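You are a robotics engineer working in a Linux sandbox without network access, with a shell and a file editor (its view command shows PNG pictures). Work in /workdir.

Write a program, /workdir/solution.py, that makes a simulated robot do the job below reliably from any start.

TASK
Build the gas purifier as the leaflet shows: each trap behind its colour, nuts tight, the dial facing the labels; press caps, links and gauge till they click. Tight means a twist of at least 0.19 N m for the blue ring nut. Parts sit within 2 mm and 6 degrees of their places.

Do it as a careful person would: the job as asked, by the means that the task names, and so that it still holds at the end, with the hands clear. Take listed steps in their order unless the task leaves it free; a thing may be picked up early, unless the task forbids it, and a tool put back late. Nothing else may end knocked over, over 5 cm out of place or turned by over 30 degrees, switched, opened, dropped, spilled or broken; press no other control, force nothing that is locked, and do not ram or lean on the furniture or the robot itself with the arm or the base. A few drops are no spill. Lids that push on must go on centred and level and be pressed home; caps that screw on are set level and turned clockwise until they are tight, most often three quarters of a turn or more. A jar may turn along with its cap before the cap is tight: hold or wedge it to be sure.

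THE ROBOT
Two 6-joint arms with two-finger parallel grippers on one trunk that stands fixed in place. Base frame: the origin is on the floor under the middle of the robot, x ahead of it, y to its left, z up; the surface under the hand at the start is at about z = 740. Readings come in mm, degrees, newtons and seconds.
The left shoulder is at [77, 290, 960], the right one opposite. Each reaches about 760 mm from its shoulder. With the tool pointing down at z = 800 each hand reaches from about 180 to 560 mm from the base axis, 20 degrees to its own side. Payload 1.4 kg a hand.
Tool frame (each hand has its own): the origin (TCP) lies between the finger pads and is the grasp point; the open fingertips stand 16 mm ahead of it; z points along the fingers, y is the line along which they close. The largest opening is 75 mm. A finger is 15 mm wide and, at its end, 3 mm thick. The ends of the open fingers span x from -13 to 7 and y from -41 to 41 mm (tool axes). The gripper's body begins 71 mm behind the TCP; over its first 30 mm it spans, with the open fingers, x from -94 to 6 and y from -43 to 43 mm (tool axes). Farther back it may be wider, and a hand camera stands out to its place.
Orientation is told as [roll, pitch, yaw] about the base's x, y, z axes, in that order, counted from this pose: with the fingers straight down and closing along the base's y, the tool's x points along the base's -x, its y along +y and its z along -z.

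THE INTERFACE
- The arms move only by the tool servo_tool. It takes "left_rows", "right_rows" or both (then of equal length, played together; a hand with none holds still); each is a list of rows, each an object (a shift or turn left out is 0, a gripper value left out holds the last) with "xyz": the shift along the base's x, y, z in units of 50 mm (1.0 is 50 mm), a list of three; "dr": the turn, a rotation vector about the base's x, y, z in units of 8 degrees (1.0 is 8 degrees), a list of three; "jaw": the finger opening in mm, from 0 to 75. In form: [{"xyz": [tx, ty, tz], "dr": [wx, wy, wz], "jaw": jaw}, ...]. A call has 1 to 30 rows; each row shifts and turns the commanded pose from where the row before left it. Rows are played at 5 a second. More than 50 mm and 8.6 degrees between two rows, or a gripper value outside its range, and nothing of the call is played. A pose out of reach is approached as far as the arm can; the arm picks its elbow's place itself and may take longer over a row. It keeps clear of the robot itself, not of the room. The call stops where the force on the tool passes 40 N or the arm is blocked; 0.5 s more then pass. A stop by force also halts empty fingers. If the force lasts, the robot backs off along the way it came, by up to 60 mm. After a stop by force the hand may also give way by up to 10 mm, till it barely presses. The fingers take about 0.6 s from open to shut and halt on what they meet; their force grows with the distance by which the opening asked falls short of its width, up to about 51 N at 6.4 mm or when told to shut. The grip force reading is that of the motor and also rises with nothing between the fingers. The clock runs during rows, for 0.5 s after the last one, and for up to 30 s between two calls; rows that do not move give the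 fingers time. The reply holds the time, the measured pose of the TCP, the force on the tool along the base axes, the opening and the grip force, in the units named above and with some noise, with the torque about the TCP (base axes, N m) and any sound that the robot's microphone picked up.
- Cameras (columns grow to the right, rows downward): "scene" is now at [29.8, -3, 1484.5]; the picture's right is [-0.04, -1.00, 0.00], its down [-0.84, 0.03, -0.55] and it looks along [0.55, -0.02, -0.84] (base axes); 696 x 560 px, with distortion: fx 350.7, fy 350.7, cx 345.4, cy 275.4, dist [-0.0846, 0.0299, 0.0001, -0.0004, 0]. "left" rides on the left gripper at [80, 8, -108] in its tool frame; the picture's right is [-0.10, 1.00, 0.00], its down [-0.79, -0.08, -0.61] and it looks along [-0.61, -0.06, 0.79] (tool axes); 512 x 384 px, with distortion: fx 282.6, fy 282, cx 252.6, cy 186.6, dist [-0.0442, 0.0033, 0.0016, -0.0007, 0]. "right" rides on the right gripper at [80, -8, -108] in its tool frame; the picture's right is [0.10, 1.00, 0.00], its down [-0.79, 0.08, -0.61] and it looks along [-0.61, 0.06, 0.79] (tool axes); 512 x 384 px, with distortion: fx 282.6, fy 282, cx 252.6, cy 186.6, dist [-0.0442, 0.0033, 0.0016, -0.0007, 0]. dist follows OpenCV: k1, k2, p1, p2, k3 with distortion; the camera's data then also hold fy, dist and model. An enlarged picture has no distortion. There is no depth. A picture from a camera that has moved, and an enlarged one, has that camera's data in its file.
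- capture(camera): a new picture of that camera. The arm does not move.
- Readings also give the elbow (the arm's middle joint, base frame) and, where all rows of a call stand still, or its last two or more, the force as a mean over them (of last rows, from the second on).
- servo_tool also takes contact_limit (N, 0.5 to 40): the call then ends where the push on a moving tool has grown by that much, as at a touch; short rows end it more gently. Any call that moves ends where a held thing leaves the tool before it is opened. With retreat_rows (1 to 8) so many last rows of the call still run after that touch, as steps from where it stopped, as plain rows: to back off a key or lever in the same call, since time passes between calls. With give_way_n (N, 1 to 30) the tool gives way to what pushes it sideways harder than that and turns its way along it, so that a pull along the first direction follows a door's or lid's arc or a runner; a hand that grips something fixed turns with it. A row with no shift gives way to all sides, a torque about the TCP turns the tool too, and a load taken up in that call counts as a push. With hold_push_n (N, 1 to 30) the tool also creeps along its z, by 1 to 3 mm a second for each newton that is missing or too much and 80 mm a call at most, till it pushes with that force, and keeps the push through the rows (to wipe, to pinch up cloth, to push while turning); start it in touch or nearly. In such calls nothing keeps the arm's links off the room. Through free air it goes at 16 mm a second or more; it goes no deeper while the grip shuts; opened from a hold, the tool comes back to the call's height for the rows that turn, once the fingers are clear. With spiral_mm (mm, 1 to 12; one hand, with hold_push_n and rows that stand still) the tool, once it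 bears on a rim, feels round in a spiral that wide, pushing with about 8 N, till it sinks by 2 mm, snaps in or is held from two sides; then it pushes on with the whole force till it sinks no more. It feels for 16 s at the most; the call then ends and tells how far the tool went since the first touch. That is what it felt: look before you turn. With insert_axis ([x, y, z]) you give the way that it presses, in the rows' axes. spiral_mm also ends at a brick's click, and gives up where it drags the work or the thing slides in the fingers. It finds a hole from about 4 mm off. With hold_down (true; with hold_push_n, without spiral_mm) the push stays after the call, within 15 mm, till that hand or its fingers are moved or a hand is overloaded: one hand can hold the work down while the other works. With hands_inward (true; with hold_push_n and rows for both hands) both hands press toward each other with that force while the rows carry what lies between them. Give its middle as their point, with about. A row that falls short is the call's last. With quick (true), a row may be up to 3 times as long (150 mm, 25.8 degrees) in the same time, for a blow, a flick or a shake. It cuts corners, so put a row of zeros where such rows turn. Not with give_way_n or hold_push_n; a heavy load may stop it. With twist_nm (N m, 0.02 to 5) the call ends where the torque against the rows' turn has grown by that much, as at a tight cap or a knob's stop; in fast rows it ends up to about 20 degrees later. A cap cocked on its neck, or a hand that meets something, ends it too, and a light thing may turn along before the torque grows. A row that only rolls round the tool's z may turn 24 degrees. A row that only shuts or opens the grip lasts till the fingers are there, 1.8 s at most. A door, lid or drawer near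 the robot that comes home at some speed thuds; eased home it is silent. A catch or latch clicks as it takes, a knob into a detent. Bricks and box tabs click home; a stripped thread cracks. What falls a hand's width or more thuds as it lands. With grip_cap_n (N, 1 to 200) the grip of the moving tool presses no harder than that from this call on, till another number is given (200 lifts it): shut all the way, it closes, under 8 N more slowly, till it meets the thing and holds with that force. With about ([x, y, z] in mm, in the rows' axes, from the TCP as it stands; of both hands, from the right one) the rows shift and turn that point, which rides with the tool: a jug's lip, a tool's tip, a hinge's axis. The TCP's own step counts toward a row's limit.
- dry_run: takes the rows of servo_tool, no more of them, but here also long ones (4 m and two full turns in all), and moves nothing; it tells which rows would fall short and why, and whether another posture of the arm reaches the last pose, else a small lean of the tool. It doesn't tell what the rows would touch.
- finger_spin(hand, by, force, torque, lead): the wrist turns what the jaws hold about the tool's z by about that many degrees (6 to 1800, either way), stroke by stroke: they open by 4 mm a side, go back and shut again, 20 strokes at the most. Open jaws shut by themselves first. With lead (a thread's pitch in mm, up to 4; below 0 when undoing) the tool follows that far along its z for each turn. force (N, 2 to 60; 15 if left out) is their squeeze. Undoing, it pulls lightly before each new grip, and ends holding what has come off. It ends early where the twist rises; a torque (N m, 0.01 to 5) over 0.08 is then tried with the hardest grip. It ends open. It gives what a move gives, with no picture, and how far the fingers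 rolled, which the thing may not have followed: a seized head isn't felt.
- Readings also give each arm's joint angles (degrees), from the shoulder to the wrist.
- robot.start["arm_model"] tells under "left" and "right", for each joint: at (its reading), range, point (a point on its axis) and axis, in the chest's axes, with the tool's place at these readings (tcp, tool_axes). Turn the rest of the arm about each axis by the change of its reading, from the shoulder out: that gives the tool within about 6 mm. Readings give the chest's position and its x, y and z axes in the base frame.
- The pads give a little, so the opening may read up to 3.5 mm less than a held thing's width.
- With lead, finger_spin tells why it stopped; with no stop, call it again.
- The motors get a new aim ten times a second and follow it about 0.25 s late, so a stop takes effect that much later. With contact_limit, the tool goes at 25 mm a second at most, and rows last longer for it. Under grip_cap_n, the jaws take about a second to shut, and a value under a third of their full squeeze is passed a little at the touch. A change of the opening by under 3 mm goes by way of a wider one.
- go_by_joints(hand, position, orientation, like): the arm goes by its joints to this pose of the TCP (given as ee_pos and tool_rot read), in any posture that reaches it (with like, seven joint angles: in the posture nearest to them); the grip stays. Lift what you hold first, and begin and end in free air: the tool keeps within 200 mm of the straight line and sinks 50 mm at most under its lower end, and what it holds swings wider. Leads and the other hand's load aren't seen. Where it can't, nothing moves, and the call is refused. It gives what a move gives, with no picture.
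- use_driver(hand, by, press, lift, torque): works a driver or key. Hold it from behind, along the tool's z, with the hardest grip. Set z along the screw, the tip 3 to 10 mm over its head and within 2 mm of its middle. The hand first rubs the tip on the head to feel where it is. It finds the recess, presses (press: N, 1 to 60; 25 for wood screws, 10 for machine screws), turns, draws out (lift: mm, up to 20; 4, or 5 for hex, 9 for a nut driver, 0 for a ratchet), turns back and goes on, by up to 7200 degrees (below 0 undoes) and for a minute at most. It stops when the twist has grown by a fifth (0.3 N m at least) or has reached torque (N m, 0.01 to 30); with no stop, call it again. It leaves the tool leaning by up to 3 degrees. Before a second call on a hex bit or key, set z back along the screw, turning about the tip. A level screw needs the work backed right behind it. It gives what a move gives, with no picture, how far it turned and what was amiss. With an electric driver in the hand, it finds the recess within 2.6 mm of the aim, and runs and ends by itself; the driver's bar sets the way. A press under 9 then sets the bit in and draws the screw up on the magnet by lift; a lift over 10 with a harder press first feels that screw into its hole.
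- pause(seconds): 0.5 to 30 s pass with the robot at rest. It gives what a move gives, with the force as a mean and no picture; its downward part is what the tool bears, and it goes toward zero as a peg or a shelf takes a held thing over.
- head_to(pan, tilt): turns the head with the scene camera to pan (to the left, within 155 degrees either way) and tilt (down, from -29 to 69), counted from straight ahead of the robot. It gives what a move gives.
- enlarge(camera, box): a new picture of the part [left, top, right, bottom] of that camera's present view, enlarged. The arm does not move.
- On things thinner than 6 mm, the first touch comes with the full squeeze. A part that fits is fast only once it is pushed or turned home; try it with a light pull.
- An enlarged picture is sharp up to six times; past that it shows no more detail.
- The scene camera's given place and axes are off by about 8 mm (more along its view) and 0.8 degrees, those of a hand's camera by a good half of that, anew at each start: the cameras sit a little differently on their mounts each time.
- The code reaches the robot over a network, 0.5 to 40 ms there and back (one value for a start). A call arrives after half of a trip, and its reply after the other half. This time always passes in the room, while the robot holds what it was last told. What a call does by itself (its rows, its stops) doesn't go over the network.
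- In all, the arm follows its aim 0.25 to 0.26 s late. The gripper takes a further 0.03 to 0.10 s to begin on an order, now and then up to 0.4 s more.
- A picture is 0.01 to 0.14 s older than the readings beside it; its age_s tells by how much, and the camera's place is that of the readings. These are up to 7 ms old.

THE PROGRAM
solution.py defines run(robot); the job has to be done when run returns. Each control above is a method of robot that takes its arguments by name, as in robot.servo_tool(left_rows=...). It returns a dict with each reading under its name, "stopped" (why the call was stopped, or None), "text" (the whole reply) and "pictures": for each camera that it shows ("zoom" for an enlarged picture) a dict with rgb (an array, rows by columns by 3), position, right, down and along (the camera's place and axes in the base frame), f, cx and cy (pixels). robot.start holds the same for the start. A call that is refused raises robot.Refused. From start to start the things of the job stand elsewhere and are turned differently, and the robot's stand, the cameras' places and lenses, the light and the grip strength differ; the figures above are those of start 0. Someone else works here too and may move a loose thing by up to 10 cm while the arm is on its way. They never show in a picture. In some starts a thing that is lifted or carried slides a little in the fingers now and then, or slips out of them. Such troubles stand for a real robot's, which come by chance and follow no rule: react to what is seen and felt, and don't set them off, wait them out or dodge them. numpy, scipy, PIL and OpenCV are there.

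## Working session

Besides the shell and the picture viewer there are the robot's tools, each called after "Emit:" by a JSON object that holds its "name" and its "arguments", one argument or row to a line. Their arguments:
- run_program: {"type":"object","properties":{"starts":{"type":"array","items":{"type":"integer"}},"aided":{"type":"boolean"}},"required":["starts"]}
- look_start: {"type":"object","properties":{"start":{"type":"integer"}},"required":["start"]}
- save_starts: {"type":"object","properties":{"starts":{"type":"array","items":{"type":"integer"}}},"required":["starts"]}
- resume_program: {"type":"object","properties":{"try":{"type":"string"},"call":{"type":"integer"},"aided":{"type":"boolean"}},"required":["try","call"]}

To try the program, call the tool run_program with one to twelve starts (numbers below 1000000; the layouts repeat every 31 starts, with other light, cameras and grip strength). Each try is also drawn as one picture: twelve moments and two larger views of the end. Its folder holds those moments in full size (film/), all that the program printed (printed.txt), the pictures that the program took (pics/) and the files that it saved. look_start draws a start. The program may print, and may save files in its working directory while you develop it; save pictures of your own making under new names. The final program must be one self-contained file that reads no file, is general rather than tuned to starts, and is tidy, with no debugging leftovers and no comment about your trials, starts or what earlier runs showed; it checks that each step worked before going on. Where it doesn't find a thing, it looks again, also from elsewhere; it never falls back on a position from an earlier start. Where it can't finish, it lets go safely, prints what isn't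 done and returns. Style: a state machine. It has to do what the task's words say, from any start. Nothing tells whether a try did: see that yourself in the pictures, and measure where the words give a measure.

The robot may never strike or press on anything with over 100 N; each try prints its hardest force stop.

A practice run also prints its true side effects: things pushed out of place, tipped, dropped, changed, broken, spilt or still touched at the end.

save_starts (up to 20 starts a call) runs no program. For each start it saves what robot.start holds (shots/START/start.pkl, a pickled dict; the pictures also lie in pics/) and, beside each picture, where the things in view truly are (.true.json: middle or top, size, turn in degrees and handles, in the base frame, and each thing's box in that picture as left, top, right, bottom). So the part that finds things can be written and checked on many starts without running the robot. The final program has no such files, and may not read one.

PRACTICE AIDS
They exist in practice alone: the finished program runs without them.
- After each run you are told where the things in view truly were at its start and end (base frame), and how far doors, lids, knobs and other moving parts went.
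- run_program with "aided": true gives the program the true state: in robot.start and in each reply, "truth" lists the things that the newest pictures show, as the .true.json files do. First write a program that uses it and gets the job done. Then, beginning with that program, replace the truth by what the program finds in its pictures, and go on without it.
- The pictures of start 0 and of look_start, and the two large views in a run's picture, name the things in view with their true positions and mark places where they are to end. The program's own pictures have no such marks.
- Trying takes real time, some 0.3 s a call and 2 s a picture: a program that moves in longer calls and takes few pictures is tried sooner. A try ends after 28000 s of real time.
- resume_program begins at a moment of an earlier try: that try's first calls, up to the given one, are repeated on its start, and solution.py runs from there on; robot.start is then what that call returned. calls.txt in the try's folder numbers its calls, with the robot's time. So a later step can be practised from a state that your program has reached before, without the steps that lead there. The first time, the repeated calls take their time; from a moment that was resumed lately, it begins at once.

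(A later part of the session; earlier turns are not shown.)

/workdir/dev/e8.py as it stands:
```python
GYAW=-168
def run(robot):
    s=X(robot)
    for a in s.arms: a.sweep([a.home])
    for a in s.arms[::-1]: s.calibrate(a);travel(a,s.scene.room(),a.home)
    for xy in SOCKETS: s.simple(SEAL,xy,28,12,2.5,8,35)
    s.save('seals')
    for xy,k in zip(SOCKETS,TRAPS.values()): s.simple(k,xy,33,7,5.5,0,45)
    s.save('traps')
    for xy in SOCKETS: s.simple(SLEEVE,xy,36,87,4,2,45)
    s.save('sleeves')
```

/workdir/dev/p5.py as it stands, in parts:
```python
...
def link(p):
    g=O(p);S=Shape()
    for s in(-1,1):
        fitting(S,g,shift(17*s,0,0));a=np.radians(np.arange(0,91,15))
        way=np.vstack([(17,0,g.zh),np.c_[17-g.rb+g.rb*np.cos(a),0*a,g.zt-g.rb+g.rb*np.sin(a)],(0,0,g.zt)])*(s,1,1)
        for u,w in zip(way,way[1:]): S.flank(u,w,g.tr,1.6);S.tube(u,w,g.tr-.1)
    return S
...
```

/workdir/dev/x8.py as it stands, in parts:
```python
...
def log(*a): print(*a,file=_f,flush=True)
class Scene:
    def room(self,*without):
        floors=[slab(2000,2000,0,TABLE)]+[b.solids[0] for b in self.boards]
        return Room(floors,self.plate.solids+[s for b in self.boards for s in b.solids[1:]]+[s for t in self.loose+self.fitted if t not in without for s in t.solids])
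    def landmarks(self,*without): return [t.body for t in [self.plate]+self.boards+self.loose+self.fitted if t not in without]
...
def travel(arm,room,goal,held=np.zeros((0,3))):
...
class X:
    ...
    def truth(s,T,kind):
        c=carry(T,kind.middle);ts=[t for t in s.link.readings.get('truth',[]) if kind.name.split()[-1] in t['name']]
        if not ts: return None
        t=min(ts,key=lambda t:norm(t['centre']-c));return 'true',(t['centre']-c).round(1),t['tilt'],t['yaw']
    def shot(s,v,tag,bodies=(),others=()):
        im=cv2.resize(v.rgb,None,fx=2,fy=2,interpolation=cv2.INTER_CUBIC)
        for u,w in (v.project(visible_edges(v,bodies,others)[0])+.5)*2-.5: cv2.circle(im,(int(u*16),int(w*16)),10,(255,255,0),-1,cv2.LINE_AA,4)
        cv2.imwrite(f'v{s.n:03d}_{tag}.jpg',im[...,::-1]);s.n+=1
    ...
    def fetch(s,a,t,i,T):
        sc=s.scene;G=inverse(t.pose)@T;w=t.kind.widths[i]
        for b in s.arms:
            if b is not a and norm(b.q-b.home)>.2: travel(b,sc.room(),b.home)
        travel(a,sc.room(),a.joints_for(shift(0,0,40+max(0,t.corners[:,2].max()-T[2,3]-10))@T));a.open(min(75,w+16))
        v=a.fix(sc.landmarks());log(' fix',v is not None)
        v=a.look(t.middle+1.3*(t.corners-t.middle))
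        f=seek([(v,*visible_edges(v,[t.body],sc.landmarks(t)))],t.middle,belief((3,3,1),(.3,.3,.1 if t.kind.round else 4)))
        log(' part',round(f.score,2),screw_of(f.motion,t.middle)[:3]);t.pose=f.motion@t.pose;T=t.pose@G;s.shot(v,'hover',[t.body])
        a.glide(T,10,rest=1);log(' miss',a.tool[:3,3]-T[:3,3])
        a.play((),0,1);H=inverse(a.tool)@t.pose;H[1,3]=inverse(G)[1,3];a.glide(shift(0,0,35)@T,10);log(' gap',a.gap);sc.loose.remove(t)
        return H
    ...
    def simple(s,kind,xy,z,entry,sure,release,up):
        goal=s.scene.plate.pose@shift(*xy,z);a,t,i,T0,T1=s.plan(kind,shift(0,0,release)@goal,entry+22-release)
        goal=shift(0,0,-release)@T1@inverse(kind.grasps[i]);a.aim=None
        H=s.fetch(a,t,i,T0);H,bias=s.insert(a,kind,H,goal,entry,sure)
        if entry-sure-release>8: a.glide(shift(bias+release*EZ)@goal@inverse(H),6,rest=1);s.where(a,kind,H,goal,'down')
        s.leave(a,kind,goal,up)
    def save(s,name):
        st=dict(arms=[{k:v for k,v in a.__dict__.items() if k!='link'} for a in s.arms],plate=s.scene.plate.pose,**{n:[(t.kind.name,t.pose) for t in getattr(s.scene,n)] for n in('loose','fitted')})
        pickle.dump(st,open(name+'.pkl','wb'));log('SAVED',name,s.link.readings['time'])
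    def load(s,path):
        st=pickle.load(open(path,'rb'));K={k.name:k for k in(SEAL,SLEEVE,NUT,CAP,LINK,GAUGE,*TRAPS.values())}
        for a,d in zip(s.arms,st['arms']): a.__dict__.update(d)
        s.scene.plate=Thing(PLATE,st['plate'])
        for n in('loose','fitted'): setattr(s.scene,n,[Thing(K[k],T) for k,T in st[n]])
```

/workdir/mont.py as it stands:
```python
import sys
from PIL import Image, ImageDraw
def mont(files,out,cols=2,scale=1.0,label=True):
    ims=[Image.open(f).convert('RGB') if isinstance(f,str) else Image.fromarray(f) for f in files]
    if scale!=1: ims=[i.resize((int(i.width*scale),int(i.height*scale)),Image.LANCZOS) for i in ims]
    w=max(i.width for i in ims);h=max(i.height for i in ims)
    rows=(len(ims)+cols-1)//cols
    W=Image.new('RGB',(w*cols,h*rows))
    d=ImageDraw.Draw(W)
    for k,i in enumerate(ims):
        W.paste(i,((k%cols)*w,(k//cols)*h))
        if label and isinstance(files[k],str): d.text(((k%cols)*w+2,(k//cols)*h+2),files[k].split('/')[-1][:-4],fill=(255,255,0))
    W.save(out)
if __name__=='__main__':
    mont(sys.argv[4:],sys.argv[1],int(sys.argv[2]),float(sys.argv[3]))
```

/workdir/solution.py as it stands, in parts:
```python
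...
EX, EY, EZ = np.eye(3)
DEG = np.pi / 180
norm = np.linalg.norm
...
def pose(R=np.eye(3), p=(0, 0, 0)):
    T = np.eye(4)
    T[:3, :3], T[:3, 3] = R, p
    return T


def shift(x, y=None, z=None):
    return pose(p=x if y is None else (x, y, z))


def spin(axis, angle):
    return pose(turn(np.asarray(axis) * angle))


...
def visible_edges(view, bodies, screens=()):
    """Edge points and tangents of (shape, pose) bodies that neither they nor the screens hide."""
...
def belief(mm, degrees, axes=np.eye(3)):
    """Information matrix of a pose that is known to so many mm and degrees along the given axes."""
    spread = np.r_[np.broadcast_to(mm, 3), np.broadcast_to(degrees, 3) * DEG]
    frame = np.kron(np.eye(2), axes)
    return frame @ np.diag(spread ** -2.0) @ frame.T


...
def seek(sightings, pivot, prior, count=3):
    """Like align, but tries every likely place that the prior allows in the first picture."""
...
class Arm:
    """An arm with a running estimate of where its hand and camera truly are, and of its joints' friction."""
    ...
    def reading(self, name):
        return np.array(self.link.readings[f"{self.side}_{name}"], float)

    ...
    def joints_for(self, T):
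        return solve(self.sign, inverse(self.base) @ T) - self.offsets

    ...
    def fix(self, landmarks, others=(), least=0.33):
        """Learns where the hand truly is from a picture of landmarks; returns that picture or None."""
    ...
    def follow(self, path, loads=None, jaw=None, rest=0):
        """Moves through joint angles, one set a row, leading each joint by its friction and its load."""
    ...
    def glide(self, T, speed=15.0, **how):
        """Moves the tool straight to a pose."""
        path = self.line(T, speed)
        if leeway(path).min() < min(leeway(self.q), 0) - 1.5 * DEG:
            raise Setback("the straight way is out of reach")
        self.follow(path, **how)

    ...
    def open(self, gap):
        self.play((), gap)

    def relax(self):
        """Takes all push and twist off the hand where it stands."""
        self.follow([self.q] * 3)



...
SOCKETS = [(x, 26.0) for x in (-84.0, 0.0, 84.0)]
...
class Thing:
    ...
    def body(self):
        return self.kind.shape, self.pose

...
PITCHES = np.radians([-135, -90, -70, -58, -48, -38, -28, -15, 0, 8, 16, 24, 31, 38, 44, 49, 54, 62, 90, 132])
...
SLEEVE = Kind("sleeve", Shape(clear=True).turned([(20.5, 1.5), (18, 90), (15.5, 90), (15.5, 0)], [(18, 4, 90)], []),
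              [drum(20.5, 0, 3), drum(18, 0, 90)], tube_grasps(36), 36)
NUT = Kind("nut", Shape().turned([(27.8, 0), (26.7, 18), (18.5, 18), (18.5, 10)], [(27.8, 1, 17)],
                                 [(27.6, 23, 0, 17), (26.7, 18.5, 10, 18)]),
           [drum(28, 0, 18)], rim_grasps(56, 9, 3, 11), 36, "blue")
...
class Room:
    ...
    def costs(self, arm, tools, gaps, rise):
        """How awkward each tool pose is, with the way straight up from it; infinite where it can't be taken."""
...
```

Emit:
{"name": "run_program", "arguments": {
  "starts": [9],
  "aided": true
}}

```text
start 9: the program crashed; ended at 44 s after 29 calls; force stops 0; side effects: gas seal1 is still touched; picture: runs/020_start9/film.png
truly, at the start (base frame, mm): purifier plate middle [413.0, 55.0, 763.0], turned -176.0 degrees; seal disc middle [403.0, 431.0, 757.0], turned -90.0 degrees; orange moisture trap middle [483.0, 279.0, 793.0], turned -90.0 degrees; clear guard sleeve middle [352.0, 511.0, 785.0], turned -5.0 degrees; seal disc middle [403.0, 355.0, 757.0], turned -90.0 degrees; green oxygen trap middle [464.0, 456.0, 793.0], turned -141.0 degrees; clear guard sleeve middle [609.0, 157.0, 785.0], turned 85.0 degrees; seal disc middle [403.0, 279.0, 757.0], turned -90.0 degrees; black hydrocarbon trap middle [483.0, 355.0, 793.0], turned -90.0 degrees; clear guard sleeve middle [318.0, 221.0, 785.0], turned -161.0 degrees; blue ring nut middle [407.0, -179.0, 757.0], turned -90.0 degrees; sleeve cap middle [645.0, -274.0, 747.0], turned 135.0 degrees; blue ring nut middle [407.0, -255.0, 757.0], turned -90.0 degrees; sleeve cap middle [299.0, -208.0, 747.0], turned -115.0 degrees; blue ring nut middle [407.0, -331.0, 757.0], turned -90.0 degrees; sleeve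 cap middle [530.0, -404.0, 747.0], turned -38.0 degrees
truly, at the end (base frame, mm): purifier plate middle [413.0, 55.0, 763.0], turned -176.0 degrees; seal disc middle [403.0, 431.0, 757.0], turned -90.0 degrees; orange moisture trap middle [483.0, 279.0, 793.0], turned -90.0 degrees; clear guard sleeve middle [352.0, 511.0, 785.0], turned -5.0 degrees; seal disc middle [413.0, 240.0, 804.0], turned -69.0 degrees; green oxygen trap middle [464.0, 456.0, 793.0], turned -141.0 degrees; clear guard sleeve middle [609.0, 157.0, 785.0], turned 85.0 degrees; seal disc middle [403.0, 279.0, 757.0], turned -90.0 degrees; black hydrocarbon trap middle [483.0, 355.0, 793.0], turned -90.0 degrees; clear guard sleeve middle [318.0, 221.0, 785.0], turned -161.0 degrees; blue ring nut middle [407.0, -179.0, 757.0], turned -90.0 degrees; sleeve cap middle [645.0, -274.0, 747.0], turned 135.0 degrees; blue ring nut middle [407.0, -255.0, 757.0], turned -90.0 degrees; sleeve cap middle [299.0, -208.0, 747.0], turned -115.0 degrees; blue ring nut middle [407.0, -331.0, 757.0], turned -90.0 degrees; sleeve cap middle [530.0, -404.0, 747.0], turned -38.0 degrees
Traceback (most recent call last):
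  File "solution.py", line 1096, in run
    for xy in SOCKETS: s.simple(SEAL,xy,28,12,2.5,8,35)
                       ~~~~~~~~^^^^^^^^^^^^^^^^^^^^^^^^
  File "solution.py", line 1080, in simple
    H=s.fetch(a,t,i,T0);H,bias=s.insert(a,kind,H,goal,entry,sure)
                               ~~~~~~~~^^^^^^^^^^^^^^^^^^^^^^^^^^
  File "solution.py", line 1065, in insert
    sc=s.scene;travel(a,sc.room(),a.joints_for(shift(0,0,entry+22)@goal@inverse(H)),carry(H,kind.corners));a.play((),rest=1)
               ~~~~~~^^^^^^^^^^^^^^^^^^^^^^^^^^^^^^^^^^^^^^^^^^^^^^^^^^^^^^^^^^^^^^^^^^^^^^^^^^^^^^^^^^^^^
  File "solution.py", line 1006, in travel
    if lack<=0: return arm.sweep(corners)
                       ~~~~~~~~~^^^^^^^^^
  File "solution.py", line 736, in sweep
    self.follow(np.array([np.interp(stations, along, joint) for joint in fine.T]).T)
    ~~~~~~~~~~~^^^^^^^^^^^^^^^^^^^^^^^^^^^^^^^^^^^^^^^^^^^^^^^^^^^^^^^^^^^^^^^^^^^^^
  File "solution.py", line 706, in follow
    self.play(np.array(commands), jaw, rest)
    ~~~~~~~~~^^^^^^^^^^^^^^^^^^^^^^^^^^^^^^^
  File "solution.py", line 691, in play
    raise Setback(reply["stopped"] or reply["text"].splitlines()[-1])
<run_path>.Setback: head pan, tilt: [7.6, 62.0]
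```

```bash
cd /workdir; ./L
```

```text
fingers True
fix True [0.45 -0.23 -0.19 -2.01 -0.97 -0.31]
fix True [0.38 -0.1 0.66 -3.12 -0.68 -0.71]
fix True [-0.15 0.2 0.56 -3.28 -0.32 -1.11]
fingers True
fix True [0.14 0.3 0.02 2.94 0.77 0.32]
fix True [0.19 0.54 0.18 2.54 0.77 0.7]
fix True [0.08 0.67 0.39 1.85 1.27 0.09]
seal plan 0.4319028869318685 left [403. 355. 755.] 5 7.999999999999981
 fix True
 part 0.65 [-0.64 0.29 0.34]
 miss [-1.05 -0.82 0.33]
 gap 34.9
```

```bash
cd /workdir; tail -4 runs/020_start9/calls.txt | cut -c1-900; ls runs/020_start9; grep -h "reach" runs/01*/log.txt | head -3 | cut -c1-400
```

```text
26 39.6 s servo_tool
27 41.3 s servo_tool
28 42.8 s servo_tool
29 44.5 s servo_tool
calls.txt
film
film.png
log.txt
pics
printed.txt
solution.py
v000_hover.jpg
```

```bash
cd /workdir; cat >> dev/x8.py <<'EOF'
_play=Arm.play
def play(s,commands,jaw=None,rest=0):
    q0=s.q
    try: _play(s,commands,jaw,rest)
    except Setback:
        log(s.link.readings['text'][:700]);log(q0/DEG);log(np.array(commands)/DEG);log(s.q/DEG);raise
Arm.play=play
EOF
cat src/[1-5]*.py dev/x8.py dev/e8.py > solution.py
```

```text
(no output)
```

Emit:
{"name": "run_program", "arguments": {
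  "starts": [9],
  "aided": true
}}

```text
start 9: the program crashed; ended at 45 s after 29 calls; force stops 0; side effects: gas seal1 is still touched; picture: runs/021_start9/film.png
truly, at the start (base frame, mm): purifier plate middle [413.0, 55.0, 763.0], turned -176.0 degrees; seal disc middle [403.0, 431.0, 757.0], turned -90.0 degrees; orange moisture trap middle [483.0, 279.0, 793.0], turned -90.0 degrees; clear guard sleeve middle [352.0, 511.0, 785.0], turned -5.0 degrees; seal disc middle [403.0, 355.0, 757.0], turned -90.0 degrees; green oxygen trap middle [464.0, 456.0, 793.0], turned -141.0 degrees; clear guard sleeve middle [609.0, 157.0, 785.0], turned 85.0 degrees; seal disc middle [403.0, 279.0, 757.0], turned -90.0 degrees; black hydrocarbon trap middle [483.0, 355.0, 793.0], turned -90.0 degrees; clear guard sleeve middle [318.0, 221.0, 785.0], turned -161.0 degrees; blue ring nut middle [407.0, -179.0, 757.0], turned -90.0 degrees; sleeve cap middle [645.0, -274.0, 747.0], turned 135.0 degrees; blue ring nut middle [407.0, -255.0, 757.0], turned -90.0 degrees; sleeve cap middle [299.0, -208.0, 747.0], turned -115.0 degrees; blue ring nut middle [407.0, -331.0, 757.0], turned -90.0 degrees; sleeve cap middle [530.0, -404.0, 747.0], turned -38.0 degrees
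truly, at the end (base frame, mm): purifier plate middle [413.0, 55.0, 763.0], turned -176.0 degrees; seal disc middle [403.0, 431.0, 757.0], turned -90.0 degrees; orange moisture trap middle [483.0, 279.0, 793.0], turned -90.0 degrees; clear guard sleeve middle [352.0, 511.0, 785.0], turned -5.0 degrees; seal disc middle [413.0, 241.0, 804.0], turned -69.0 degrees; green oxygen trap middle [464.0, 456.0, 793.0], turned -141.0 degrees; clear guard sleeve middle [609.0, 157.0, 785.0], turned 85.0 degrees; seal disc middle [403.0, 279.0, 757.0], turned -90.0 degrees; black hydrocarbon trap middle [483.0, 355.0, 793.0], turned -90.0 degrees; clear guard sleeve middle [318.0, 221.0, 785.0], turned -161.0 degrees; blue ring nut middle [407.0, -179.0, 757.0], turned -90.0 degrees; sleeve cap middle [645.0, -274.0, 747.0], turned 135.0 degrees; blue ring nut middle [407.0, -255.0, 757.0], turned -90.0 degrees; sleeve cap middle [299.0, -208.0, 747.0], turned -115.0 degrees; blue ring nut middle [407.0, -331.0, 757.0], turned -90.0 degrees; sleeve cap middle [530.0, -404.0, 747.0], turned -38.0 degrees
Traceback (most recent call last):
  File "solution.py", line 1103, in run
    for xy in SOCKETS: s.simple(SEAL,xy,28,12,2.5,8,35)
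                       ~~~~~~~~^^^^^^^^^^^^^^^^^^^^^^^^
  File "solution.py", line 1080, in simple
    H=s.fetch(a,t,i,T0);H,bias=s.insert(a,kind,H,goal,entry,sure)
                               ~~~~~~~~^^^^^^^^^^^^^^^^^^^^^^^^^^
  File "solution.py", line 1065, in insert
    sc=s.scene;travel(a,sc.room(),a.joints_for(shift(0,0,entry+22)@goal@inverse(H)),carry(H,kind.corners));a.play((),rest=1)
               ~~~~~~^^^^^^^^^^^^^^^^^^^^^^^^^^^^^^^^^^^^^^^^^^^^^^^^^^^^^^^^^^^^^^^^^^^^^^^^^^^^^^^^^^^^^
  File "solution.py", line 1006, in travel
    if lack<=0: return arm.sweep(corners)
                       ~~~~~~~~~^^^^^^^^^
  File "solution.py", line 736, in sweep
    self.follow(np.array([np.interp(stations, along, joint) for joint in fine.T]).T)
    ~~~~~~~~~~~^^^^^^^^^^^^^^^^^^^^^^^^^^^^^^^^^^^^^^^^^^^^^^^^^^^^^^^^^^^^^^^^^^^^^
  File "solution.py", line 706, in follow
    self.play(np.array(commands), jaw, rest)
    ~~~~~~~~~^^^^^^^^^^^^^^^^^^^^^^^^^^^^^^^
  File "solution.py", line 1094, in play
    try: _play(s,commands,jaw,rest)
         ~~~~~^^^^^^^^^^^^^^^^^^^^^
  File "solution.py", line 691, in play
    raise Setback(reply["stopped"] or reply["text"].splitlines()[-1])
<run_path>.Setback: head pan, tilt: [7.6, 62.0]
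```

```bash
cd /workdir; ./L | tail -n +9
```

```text
seal plan 0.43197798180371283 left [403. 355. 755.] 5 7.999999999999981
 fix True
 part 0.67 [-0.66 0.33 0.3]
 miss [-0.44 -1.01 -0.2]
 gap 34.7
time: 45.0
left_ee_pos: [413.5, 236.9, 819.1]
left_tool_rot: [-1.9, -3.9, 111.6]
left_ft_force: [-2.0, -0.6, -0.2]
left_moment: [-0.01, -0.03, -0.02]
left_finger_gap: 34.7
left_gripper_force: 51.3
left_joint angles: [5.9, 24.1, 0.0, 113.2, 42.9, 94.3, 117.4]
left_elbow: [187.1, 287.8, 1202.1]
left hand out of reach, approached as far as the arm can: row 6 (row 6: joint 6 at its end (1 is at the shoulder); short by 11.0 mm and 2.0 degrees)
right_ee_pos: [172.1, -511.2, 1090.4]
right_tool_rot: [0.1, -22.3, -62.0]
right_ft_force: [-0.3, -0.6, -0.2]
right_moment: [-0.01, 0.04, 0.0]
right_finger_gap: 75.0
right_gripper_force: 0.0
right_joint angles: [-62.1, -12.5, 0.0, 90.0, 80.2, 89.8, -0.1]
rig
[12.66 25.3 23.98 36.62 7.5 -77.39]
[[12.7 21.59 28.48 35.04 7.76 -77.27]
 [12.7 14.94 38.07 32.14 7.76 -77.27]
 [9.14 13.9 39.13 33.56 6.62 -85.]
 [3.57 18.92 32.42 37.08 5.65 -97.39]
 [-1.99 22.4 26.59 40.6 4.67 -109.79]
 [-7.55 25.87 20.78 44.11 3.7 -122.16]
 [-13.09 29.34 14.98 47.61 2.73 -134.5]
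 [-18.6 32.79 9.2 51.1 1.76 -146.79]
 [-24.1 36.23 3.45 54.57 0.8 -159.03]
 [-29.56 39.65 -2.27 58.03 -0.16 -171.2]
 [-31.66 46.76 -15.01 64.1 -0.53 -175.86]
 [-31.66 55.27 -30.48 71.06 -0.53 -175.86]
 [-31.66 58.69 -36.71 73.86 -0.53 -175.86]]
[-5.91 24.12 23.1 42.9 4.34 -117.45]
```

```bash
cd /workdir; sed -i 's/sc=s.scene;G=inverse(t.pose)@T;w=/sc=s.scene;G=t.kind.grasps[i];t.pose=T@inverse(G);w=/' dev/x8.py
cat >> dev/x8.py <<'EOF'
def run(robot):
    import traceback
    try: body(robot)
    except Exception: log(traceback.format_exc()[-700:])
EOF
sed -i 's/def run(robot)/def body(robot)/' dev/e8.py; cat src/[1-5]*.py dev/x8.py dev/e8.py > solution.py
```

```text
(no output)
```

Emit:
{"name": "run_program", "arguments": {
  "starts": [9],
  "aided": true
}}

```text
start 9: the program ran to its end; ended at 290 s after 227 calls; force stops 0; side effects: none; picture: runs/022_start9/film.png
truly, at the start (base frame, mm): purifier plate middle [413.0, 55.0, 763.0], turned -176.0 degrees; seal disc middle [403.0, 431.0, 757.0], turned -90.0 degrees; orange moisture trap middle [483.0, 279.0, 793.0], turned -90.0 degrees; clear guard sleeve middle [352.0, 511.0, 785.0], turned -5.0 degrees; seal disc middle [403.0, 355.0, 757.0], turned -90.0 degrees; green oxygen trap middle [464.0, 456.0, 793.0], turned -141.0 degrees; clear guard sleeve middle [609.0, 157.0, 785.0], turned 85.0 degrees; seal disc middle [403.0, 279.0, 757.0], turned -90.0 degrees; black hydrocarbon trap middle [483.0, 355.0, 793.0], turned -90.0 degrees; clear guard sleeve middle [318.0, 221.0, 785.0], turned -161.0 degrees; blue ring nut middle [407.0, -179.0, 757.0], turned -90.0 degrees; sleeve cap middle [645.0, -274.0, 747.0], turned 135.0 degrees; blue ring nut middle [407.0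, -255.0, 757.0], turned -90.0 degrees; sleeve cap middle [299.0, -208.0, 747.0], turned -115.0 degrees; blue ring nut middle [407.0, -331.0, 757.0], turned -90.0 degrees; sleeve cap middle [530.0, -404.0, 747.0], turned -38.0 degrees
truly, at the end (base frame, mm): purifier plate middle [413.0, 55.0, 763.0], turned -176.0 degrees; seal disc middle [331.0, 24.0, 770.0], turned -56.0 degrees; orange moisture trap middle [498.0, 34.0, 818.0], turned -126.0 degrees; clear guard sleeve middle [414.0, 29.0, 823.0], turned -78.0 degrees; seal disc middle [499.0, 34.0, 770.0], turned 152.0 degrees; green oxygen trap middle [415.0, 29.0, 818.0], turned 164.0 degrees; clear guard sleeve middle [498.0, 35.0, 823.0], turned 65.0 degrees; seal disc middle [415.0, 29.0, 770.0], turned -35.0 degrees; black hydrocarbon trap middle [330.0, 24.0, 818.0], turned -147.0 degrees; clear guard sleeve middle [330.0, 25.0, 823.0], turned 174.0 degrees; blue ring nut middle [407.0, -179.0, 757.0], turned -90.0 degrees; sleeve cap middle [645.0, -274.0, 747.0], turned 135.0 degrees; blue ring nut middle [407.0, -255.0, 757.0], turned -90.0 degrees; sleeve cap middle [299.0, -208.0, 747.0], turned -115.0 degrees; blue ring nut middle [407.0, -331.0, 757.0], turned -90.0 degrees; sleeve cap middle [530.0, -404.0, 747.0], turned -38.0 degrees
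```

```bash
cd /workdir; ./L | tail -n +9 | sed "s/array//;s/'true', //" | cut -c1-150
```

```text
seal plan 0.43190438397027836 left [403. 355. 755.] 5 7.999999999999981
 fix True
 part 0.66 [-0.67 0.29 0.36]
 miss [-0.71 -0.98 -0.51]
 gap 34.8
 in hand 0.52 76 [-0.9 -0.14 0.61] [-1.97 -0.2 0.07]
 hover True [1.78 4.18 32.95] [1.94 -0.7 0.46] (([-1.4, -0. , 0.6]), 3, 154.0) F [-1.9 0.8 0.6] []
 peck True [1. -1.46 17.49] [-0.04 0.07 -0.18] (([-0.6, 0.5, 0.]), 0, 153.0) F [0.4 -0.2 0.6] []
 peck True [-1.94 1.25 10.74] [0.13 0.18 0.02] (([-0.7, 0.8, -0.2]), 0, 154.0) F [1.3 -0.9 4.7] []
 peck True [-0.35 -0.39 9.74] [0.11 -0.28 0.13] (([-1.2, 0.5, -0.2]), 0, 154.0) F [0.1 0.1 4.] []
 peck True [-2.12 1.59 11.18] [0.12 0.43 0.2] (([-0.5, 0.5, 0.3]), 0, 154.0) F [0.9 -0.1 4.4] []
 peck True [1.83 -0.31 9.9] [-0.23 -0.2 -0.24] (([-0.4, 0.4, -0.4]), 0, 153.0) F [0.5 -0.1 4.6] []
 peck True [1.68 -0.8 9.9] [-0.11 -0.21 -0.1] (([-1.3, 0.9, -0.4]), 0, 153.0) F [1.1 -0.7 4.8] []
 peck True [0.52 0.66 9.86] [-0.19 -0.05 -0.1] (([-1.1, 0.4, -0.4]), 0, 153.0) F [2.2 -0.9 4.7] []
 left (([0.4, -0.9, -0.5]), 0, 152.0) [] 71.6
seal plan 0.31536026338378587 left [403. 279. 755.] 4 0.0
 fix True
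 part 0.74 [-0.24 -0.19 0.21]
 miss [-0.76 -0.55 -0.79]
 gap 34.4
 in hand 0.37 74 [-0.27 0.18 -0.55] [1.04 -0.8 0.01]
 hover True [1.51 4.55 34.7] [-0.91 -0.19 -0.06] (([-0.3, 1.4, 0.8]), 9, -35.0) F [-1.3 1.4 -0.5] []
 peck True [-0.51 -0.42 16.8] [-0.25 0.06 -0.09] (([-0.3, 1.3, 0.7]), 8, -35.0) F [-0.3 0.2 0.8] []
 peck True [0.09 -0.98 10.77] [-0.15 -0.1 -0.06] (([-0.9, 0.9, 0.7]), 8, -35.0) F [2. -0.5 4.8] []
 peck True [0.22 -0.03 10.77] [-0.24 0.05 -0.15] (([-0. , 1. , 0.7]), 8, -35.0) F [0. 0.7 2.3] []
 peck True [-0. 0.81 10.75] [-0.21 -0.05 0.17] (([-0.8, 1.1, 0.7]), 8, -35.0) F [1.2 -0.2 4.3] []
 peck True [-0.33 -0.62 10.77] [-0.22 -0.19 0.07] (([-0.5, 0.5, 0.7]), 8, -35.0) F [0.2 -0.1 4.8] []
 peck True [-0.08 -0.8 10.7] [-0.33 0. -0.02] (([-0.7, 0.7, 0.8]), 8, -35.0) F [0.4 -0.3 6.1] []
 peck True [-0.48 0.3 10.76] [-0.15 0.12 0.06] (([-0.3, 0.6, 0.7]), 8, -35.0) F [2.5 -1.3 6.1] []
 left (([0.2, -0.1, -0.5]), 0, -35.0) [] 108.3
seal plan 0.9834886504413863 left [403. 431. 755.] 3 14.999999999999995
 fix True
 part 0.73 [0.24 -0.14 0.86]
 miss [-0.91 -1.14 -0.4]
 gap 34.6
 in hand 0.53 76 [-0.11 0.14 0.59] [0.24 -5.73 0.07]
 hover True [2.14 0.35 34.75] [-4.7 -3.5 0.33] (([-0. , 1.2, 0.8]), 8, -56.0) F [0.4 0.4 0.6] []
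 peck True [-0.35 -0.62 15.82] [-0.23 0.1 0.02] (([0.3, 1.4, 0.7]), 10, -56.0) F [0.7 0.5 0.1] []
 peck True [-0.99 0.03 11.24] [-0.34 0.1 -0.03] (([-0. , 1.8, 0.3]), 10, -56.0) F [0.8 -1.1 2.3] []
 peck True [0.49 -0.34 11.32] [-0.25 0.09 -0.13] (([0.5, 1.1, 0.2]), 10, -56.0) F [1.2 -1.2 3.8] []
 peck True [-0.91 0.34 11.13] [0.04 0.07 -0.27] (([-0.1, 1.5, 0.4]), 10, -57.0) F [0. -0.4 3.8] []
 peck True [0.42 -0.78 11.42] [-0.3 -0.1 0.02] (([-0.4, 1.6, 0.1]), 10, -56.0) F [2.2 -2.3 3.] []
 peck True [-1.8 1.48 11.91] [0.15 0.21 -0.06] (([-0.2, 1.3, -0.4]), 10, -56.0) F [-0.1 -0.3 3.8] []
 peck True [0.1 -0.1 11.56] [-0.07 0.21 0.02] (([-0.1, 0.9, -0.1]), 10, -56.0) F [1.1 -1.4 4.3] []
 left (([-0. , 0.8, -0.5]), 0, -56.0) [] 146.6
SAVED seals 146.6
orange trap plan 0.4819692532704414 left [483. 279. 748.] 10 15.999999999999993
 fix True
 part 0.81 [0.92 -0.05 -0.15]
 miss [-0.38 -0.16 -0.56]
 gap 28.5
 in hand 0.66 202 [0.37 0.23 -0.15] [-0.09 0.18 0.]
 hover True [-3.81 3.61 25.69] [1. 1.02 0.13] (([-0.6, 0.3, -0.7]), 2, -126.0) F [-1.8 1.3 -1.5] []
 peck True [-2.73 1.01 6.3] [0.2 0.65 -0.13] (([-0.4, 0.2, -0.3]), 1, -126.0) F [1.2 0.4 -0.1] []
 peck True [0.36 -0.9 1.34] [0.16 0.29 0.03] (([-0.2, 0.1, -0.3]), 1, -126.0) F [0.4 -0.4 -0.6] []
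 left (([-0.6, -0.9, 0.]), 0, -126.0) [] 168.1
green trap plan 0.0005103587718520079 left [464. 456. 748.] 8 0.0
 fix True
 part 0.77 [0.18 0.49 0.11]
 miss [-0.07 0.89 -1.99]
 gap 28.6
 in hand 0.69 211 [-0.58 0.13 -0.26] [0.71 -0.05 -0.02]
 hover True [0.23 0.81 27.97] [-0.75 0.89 0.07] (([-0.7, 0.5, -1.]), 1, 164.0) F [-2.1 1.8 -1.2] []
 peck True [-0.91 1.04 9.54] [-0.18 0.35 -0.08] (([-1.2, 0.8, -1.5]), 0, 164.0) F [0.1 0.2 -0.7] []
 peck True [0.78 -0.32 0.94] [-0.04 0.01 -0.2] (([-0.6, 0.2, -0.9]), 0, 164.0) F [2.5 -1.1 3.1] []
 left (([0.2, -0.1, 0.]), 0, 164.0) [] 191.1
black trap plan 0.00031585978235493874 left [483. 355. 748.] 8 0.0
 fix True
 part 0.81 [-0.14 0.25 0.55]
 miss [0.03 0.23 -0.01]
 gap 28.6
 in hand 0.72 214 [-1.03 0.22 -0.07] [0.84 -0.23 -0.02]
 hover True [-1.25 -1.03 26.3] [-1.14 0.35 0.24] (([-1. , 1.9, -0.3]), 1, -146.0) F [-0.7 1.2 -0.3] []
 peck True [-1.74 0.13 7.8] [-0.01 0.46 -0.2] (([-0.6, 1.7, 0.2]), 1, -147.0) F [0.1 -0.3 -1.] []
 peck True [0.87 -0.79 -0.48] [-0.05 0.02 -0.17] (([-0.9, 1.5, 0.5]), 1, -146.0) F [1. -0.9 1.7] []
 left (([-1. , 0.8, 0.]), 0, -147.0) [] 213.3
SAVED traps 213.3
sleeve plan 1.0823083552339756 left [609. 157. 740.] 11 24.000000000000036
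 fix True
 part 0.67 [0.22 0.12 -0.24]
 miss [-1.56 -0.22 -2.22]
 gap 34.4
 in hand 0.48 216 [0.09 0.19 -1.14] [-0.09 0.16 0.]
 hover True [-1.4 4.74 108.17] [0.13 0.16 0.02] (([-0.3, -0.6, -1.2]), 1, 64.0) F [-1.5 1.7 -0.8] []
 peck True [-1.89 -0.62 87.36] [-0.06 0.44 -0.24] (([-0.1, -0.3, -2.4]), 1, 64.0) F [1.4 -0.8 0.4] []
 peck True [-0.48 0.36 79.11] [0.39 0.36 -0.21] (([-0.4, -1. , -2.1]), 1, 64.0) F [1.3 -0.6 1.] []
 down True [0.02 0.03 4.93] [0.25 0.28 0.05] (([0.2, 0.2, -0.9]), 1, 64.0) F [-1.2 0.1 0.] []
 left (([-0.6, 0.1, 2.]), 0, 65.0) [] 238.2
sleeve plan 0.362630632485794 left [352. 511. 740.] 9 7.999999999999981
 fix True
 part 0.62 [-0. 0.4 -0.11]
 miss [-0.67 -0.95 -0.57]
 gap 34.8
 in hand 0.59 215 [0.71 0.37 -1.03] [0.23 -0.2 -0.02]
 hover True [0.5 1.52 109.55] [-0.67 0.12 -0.01] (([-0.4, -0.1, -0.5]), 1, -76.0) F [-0.7 1.5 -0.9] []
 peck True [-1.1 -0.79 88.25] [0.05 0.65 -0.21] (([-0.2, -0.2, -1.2]), 1, -76.0) F [0.1 -0.5 0.] []
 peck True [0.86 0.24 81.32] [-0.06 0.14 -0.17] (([-0.8, 0.6, -0.3]), 1, -76.0) F [1.6 -0.7 0.4] []
 down True [0.44 -0.56 5.21] [-0.04 0.04 -0.01] (([-0.3, 0.5, -0.2]), 1, -76.0) F [0.7 -0.3 -0.1] []
 left (([-0.8, -0.1, 2.]), 0, -78.0) [] 265.1
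sleeve plan 0.12051379239185529 left [318. 221. 740.] 9 7.999999999999981
 fix True
 part 0.73 [-0.03 -0.02 0.85]
 miss [-0.15 -0.51 -0.79]
 gap 34.5
 in hand 0.56 216 [0.92 0.17 -1.23] [0.03 -0.3 -0.]
 hover True [-3.34 1.99 105.36] [-0.12 0.23 0.08] (([0.1, 0.7, -1.4]), 1, 174.0) F [-1.5 0.4 -0.7] []
 peck True [-1.28 -0.68 88.66] [-0.01 0.27 -0.03] (([0. , 0.5, -0.7]), 1, 174.0) F [0.1 0.2 -0.1] []
 peck True [-0.22 0.43 80.62] [0.07 0.17 0.12] (([0.1, 0.4, -0.6]), 1, 174.0) F [0.1 -0.7 0.1] []
 down True [0.12 0.09 2.46] [0.24 0.04 0.18] (([-0.2, 0.9, -0.5]), 1, 174.0) F [0.7 1. 1.5] []
 left (([-1. , 1.8, 2.]), 0, 174.0) [] 289.6
SAVED sleeves 289.6
```

```bash
cd /workdir; d=runs/022_start9; python3 mont.py pics/a.png 3 0.5 $d/v001*.jpg $d/v012*.jpg $d/v023*.jpg $d/v016*.jpg $d/v034*.jpg $d/v052*.jpg; ls $d/*hand.jpg | tr '\n' ' '
```

```text
runs/022_start9/v001_hand.jpg runs/022_start9/v012_hand.jpg runs/022_start9/v023_hand.jpg runs/022_start9/v034_hand.jpg runs/022_start9/v040_hand.jpg runs/022_start9/v046_hand.jpg runs/022_start9/v052_hand.jpg runs/022_start9/v059_hand.jpg runs/022_start9/v066_hand.jpg 
```

View /workdir/pics/a.png

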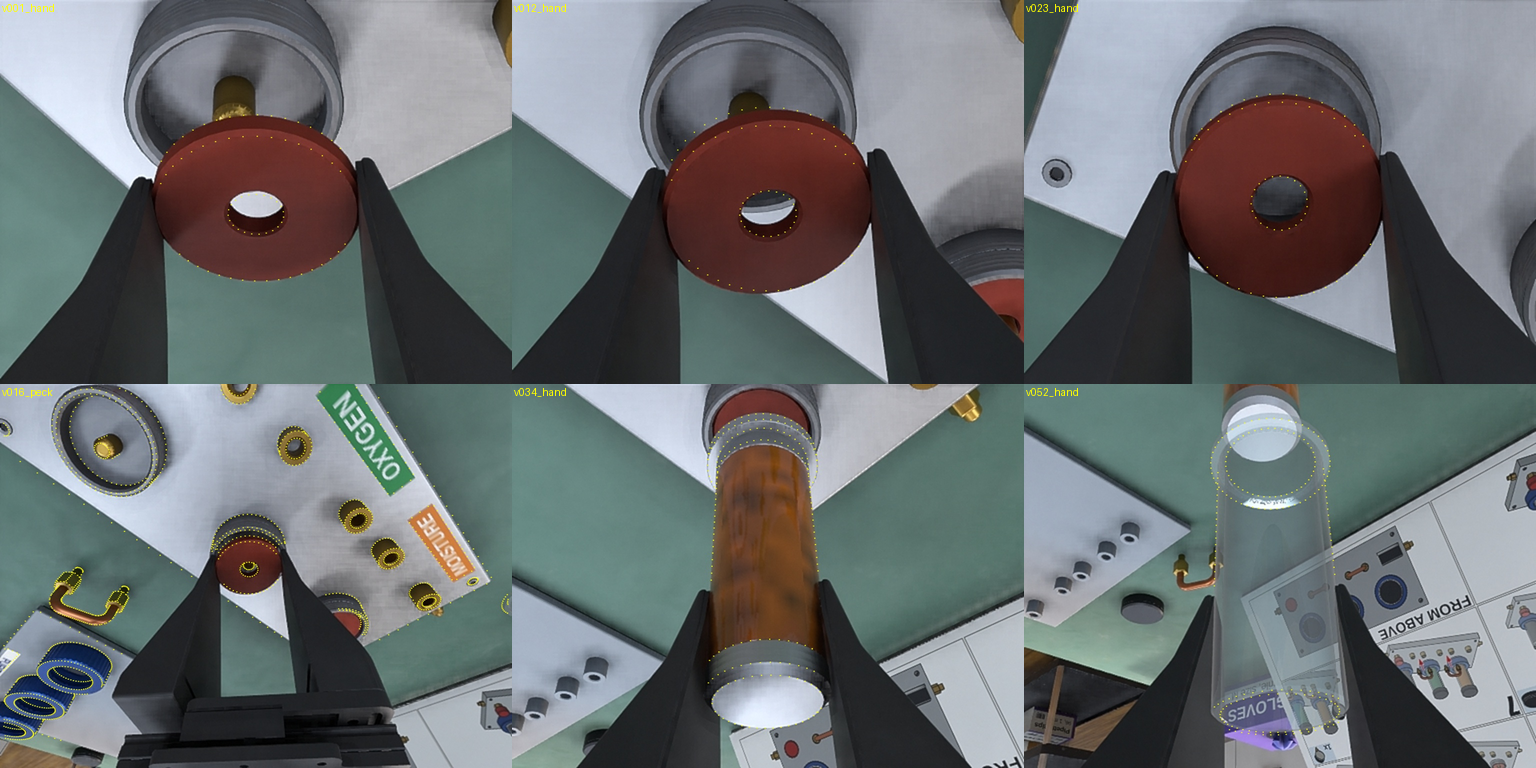

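```bash
cd /workdir; cat >> dev/x8.py <<'EOF'
def strokes(s,nut):
    best=(0,);turns=np.array([spin(EZ,k*5*DEG) for k in range(72)])
    for a in s.arms:
        tools=nut.pose@turns[:,None]@NUT.grasps;c=s.scene.room(nut).costs(a,tools,68,1)
        for g in range(c.shape[1]):
            for n in range(4,19):
                w=np.max([np.roll(c[:,g],-k) for k in range(n+1)],0);k=w.argmin();m=np.log(n)*3-w[k]+10
                if m>best[0]: best=m,a,g,n,nut.pose@turns[(k+n)%72]
    log('strokes',best[1].side,PITCHES[best[2]]/DEG,best[3]*5);return best[1:]
def tighten(s,nut,count):
    a,g,n,N=strokes(s,nut);G=NUT.grasps[g];sc=s.scene;a.aim=None
    for b in s.arms:
        if b is not a and norm(b.q-b.home)>.2: travel(b,sc.room(),b.home)
    mid=N@spin(EZ,-n*2.5*DEG)@G;travel(a,sc.room(),a.joints_for(shift(0,0,110)@mid));a.open(72);a.fix(sc.landmarks());a.glide(shift(0,0,30)@mid,12,rest=1)
    def see(tag):
        v=a.fix(sc.landmarks(nut),[nut.body])
        if v is None: return log('nofix')
        f=seek([(v,*visible_edges(v,[nut.body],sc.landmarks(nut)))],nut.middle,belief((.5,.5,3),(1,1,.1)));nut.pose=f.motion@nut.pose;s.shot(v,tag,sc.landmarks());return round(f.score,2),round(nut.pose[2,3]-740,2)
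    log(see('nut'));N[2,3]=nut.pose[2,3];a.glide(N@spin(EZ,-n*2.5*DEG)@G,8)
    def arc(a0,a1,step): return a.joints_for(np.array([N@spin(EZ,-x*DEG)@G for x in np.linspace(a0,a1,int(abs(a1-a0)/step)+2)[1:]]))
    at=n*2.5
    for k in range(count):
        a.follow(arc(at,0,6),rest=1);a.play((),0);m=[]
        for at in range(10,n*5+1,10):
            a.follow(arc(at-10,at,4),rest=1);m.append(float(a.reading('moment')[2]))
            if m[-1]>LIMIT: break
        log(k,m,a.reading('ft_force'),a.gap,s.truth(nut.pose,NUT),s.truth(nut.pose@shift(0,0,8),SLEEVE),s.link.sounds);a.relax();a.play((),68);log('   ',see('nut'));N[2,3]=nut.pose[2,3]
        if m[-1]>LIMIT: break
    a.follow(arc(at,n*2.5,6));a.glide(shift(0,0,110)@a.tool,12)
EOF
cat > dev/e8.py <<'EOF'
GYAW=-168;LIMIT=.4
def body(robot):
    s=X(robot);s.load('/workdir/runs/022_start9/sleeves.pkl')
    for xy in SOCKETS[::-1][:2]:
        s.simple(NUT,xy,29,87,5,22,100);s.scene.fitted[-1].pose[2,3]+=3;tighten(s,s.scene.fitted[-1],14)
    s.save('nuts')
EOF
cat src/[1-5]*.py dev/x8.py dev/e8.py > solution.py; cat > L <<'EOF'
#!/bin/sh
cat $(ls -d /workdir/runs/*$1 | tail -1)/log.txt | sed "s/  */ /g;s/\[ /[/g;s/ \]/]/g;s/array//g;s/'true', //g;s/np.float64//g;s/ ,/,/g"
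EOF
```

```text
(no output)
```

Emit:
{"name": "resume_program", "arguments": {
  "try": "022_start9",
  "call": 227,
  "aided": true
}}

```text
start 9: the program ran to its end; ended at 290 s after 0 calls; force stops 0; side effects: none; picture: runs/023_start9/film.png
truly, at the start (base frame, mm): purifier plate middle [413.0, 55.0, 763.0], turned -176.0 degrees; seal disc middle [403.0, 431.0, 757.0], turned -90.0 degrees; orange moisture trap middle [483.0, 279.0, 793.0], turned -90.0 degrees; clear guard sleeve middle [352.0, 511.0, 785.0], turned -5.0 degrees; seal disc middle [403.0, 355.0, 757.0], turned -90.0 degrees; green oxygen trap middle [464.0, 456.0, 793.0], turned -141.0 degrees; clear guard sleeve middle [609.0, 157.0, 785.0], turned 85.0 degrees; seal disc middle [403.0, 279.0, 757.0], turned -90.0 degrees; black hydrocarbon trap middle [483.0, 355.0, 793.0], turned -90.0 degrees; clear guard sleeve middle [318.0, 221.0, 785.0], turned -161.0 degrees; blue ring nut middle [407.0, -179.0, 757.0], turned -90.0 degrees; sleeve cap middle [645.0, -274.0, 747.0], turned 135.0 degrees; blue ring nut middle [407.0, -255.0, 757.0], turned -90.0 degrees; sleeve cap middle [299.0, -208.0, 747.0], turned -115.0 degrees; blue ring nut middle [407.0, -331.0, 757.0], turned -90.0 degrees; sleeve cap middle [530.0, -404.0, 747.0], turned -38.0 degrees
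truly, at the end (base frame, mm): purifier plate middle [413.0, 55.0, 763.0], turned -176.0 degrees; seal disc middle [331.0, 24.0, 770.0], turned -56.0 degrees; orange moisture trap middle [498.0, 34.0, 818.0], turned -126.0 degrees; clear guard sleeve middle [414.0, 29.0, 823.0], turned -78.0 degrees; seal disc middle [499.0, 34.0, 770.0], turned 152.0 degrees; green oxygen trap middle [415.0, 29.0, 818.0], turned 164.0 degrees; clear guard sleeve middle [498.0, 35.0, 823.0], turned 65.0 degrees; seal disc middle [415.0, 29.0, 770.0], turned -35.0 degrees; black hydrocarbon trap middle [330.0, 24.0, 818.0], turned -147.0 degrees; clear guard sleeve middle [330.0, 25.0, 823.0], turned 174.0 degrees; blue ring nut middle [407.0, -179.0, 757.0], turned -90.0 degrees; sleeve cap middle [645.0, -274.0, 747.0], turned 135.0 degrees; blue ring nut middle [407.0, -255.0, 757.0], turned -90.0 degrees; sleeve cap middle [299.0, -208.0, 747.0], turned -115.0 degrees; blue ring nut middle [407.0, -331.0, 757.0], turned -90.0 degrees; sleeve cap middle [530.0, -404.0, 747.0], turned -38.0 degrees
```

```bash
cd /workdir; ./L | cut -c1-190
```

```text
Traceback (most recent call last):
 File "solution.py", line 1100, in run
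 try: body(robot)
 ~~~~^^^^^^^
 File "solution.py", line 1133, in body
 s=X(robot);s.load('/workdir/runs/022_start9/sleeves.pkl')
 File "solution.py", line 1010, in __init__
 s.link=Link(robot);s.arms=[Arm(s.link,x) for x in('left','right')];s.n=0;s.keep=[]
 ~~~^^^^^^^^^^
 File "solution.py", line 545, in __init__
 self.mount = inverse(self.read_pose) @ View(link.robot.start["pictures"][side]).given
 ~~~~~~~~~~~~~~~~~~~~~~~~~~~~^^^^^^
KeyError: 'left'
```

```bash
cd /workdir; python3 - <<'EOF'
p='dev/x8.py';s=open(p).read()
s=s.replace("    try: body(robot)","""    if 'left' not in robot.start.get('pictures',{}): robot.start['pictures']={c:robot.capture(camera=c)['pictures'][c] for c in('left','right','scene')}
    try: body(robot)""")
open(p,'w').write(s)
EOF
cat src/[1-5]*.py dev/x8.py dev/e8.py > solution.py
```

```text
(no output)
```

Emit:
{"name": "resume_program", "arguments": {
  "try": "022_start9",
  "call": 227,
  "aided": true
}}

```text
start 9: the program ran to its end; ended at 764 s after 357 calls; force stops 0; side effects: none; picture: runs/024_start9/film.png
truly, at the start (base frame, mm): purifier plate middle [413.0, 55.0, 763.0], turned -176.0 degrees; seal disc middle [403.0, 431.0, 757.0], turned -90.0 degrees; orange moisture trap middle [483.0, 279.0, 793.0], turned -90.0 degrees; clear guard sleeve middle [352.0, 511.0, 785.0], turned -5.0 degrees; seal disc middle [403.0, 355.0, 757.0], turned -90.0 degrees; green oxygen trap middle [464.0, 456.0, 793.0], turned -141.0 degrees; clear guard sleeve middle [609.0, 157.0, 785.0], turned 85.0 degrees; seal disc middle [403.0, 279.0, 757.0], turned -90.0 degrees; black hydrocarbon trap middle [483.0, 355.0, 793.0], turned -90.0 degrees; clear guard sleeve middle [318.0, 221.0, 785.0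], turned -161.0 degrees; blue ring nut middle [407.0, -179.0, 757.0], turned -90.0 degrees; sleeve cap middle [645.0, -274.0, 747.0], turned 135.0 degrees; blue ring nut middle [407.0, -255.0, 757.0], turned -90.0 degrees; sleeve cap middle [299.0, -208.0, 747.0], turned -115.0 degrees; blue ring nut middle [407.0, -331.0, 757.0], turned -90.0 degrees; sleeve cap middle [530.0, -404.0, 747.0], turned -38.0 degrees
truly, at the end (base frame, mm): purifier plate middle [413.0, 55.0, 763.0], turned -176.0 degrees; orange moisture trap middle [498.0, 34.0, 818.0], turned -126.0 degrees; clear guard sleeve middle [415.0, 30.0, 823.0], turned -77.0 degrees; green oxygen trap middle [415.0, 29.0, 818.0], turned 164.0 degrees; clear guard sleeve middle [499.0, 35.0, 823.0], turned 65.0 degrees; black hydrocarbon trap middle [331.0, 24.0, 818.0], turned -147.0 degrees; clear guard sleeve middle [331.0, 24.0, 823.0], turned 170.0 degrees; blue ring nut middle [331.0, 24.0, 777.0], turned 122.0 degrees; sleeve cap middle [645.0, -274.0, 747.0], turned 135.0 degrees; blue ring nut middle [415.0, 29.0, 779.0], turned -137.0 degrees; sleeve cap middle [299.0, -208.0, 747.0], turned -115.0 degrees; blue ring nut middle [407.0, -331.0, 757.0], turned -90.0 degrees; sleeve cap middle [530.0, -404.0, 747.0], turned -38.0 degrees; copper link middle [371.0, -82.0, 760.0], turned -164.0 degrees; copper link middle [628.0, -164.0, 760.0], turned -115.0 degrees; pressure gauge middle [337.0, -293.0, 771.0], turned -168.0 degrees
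```

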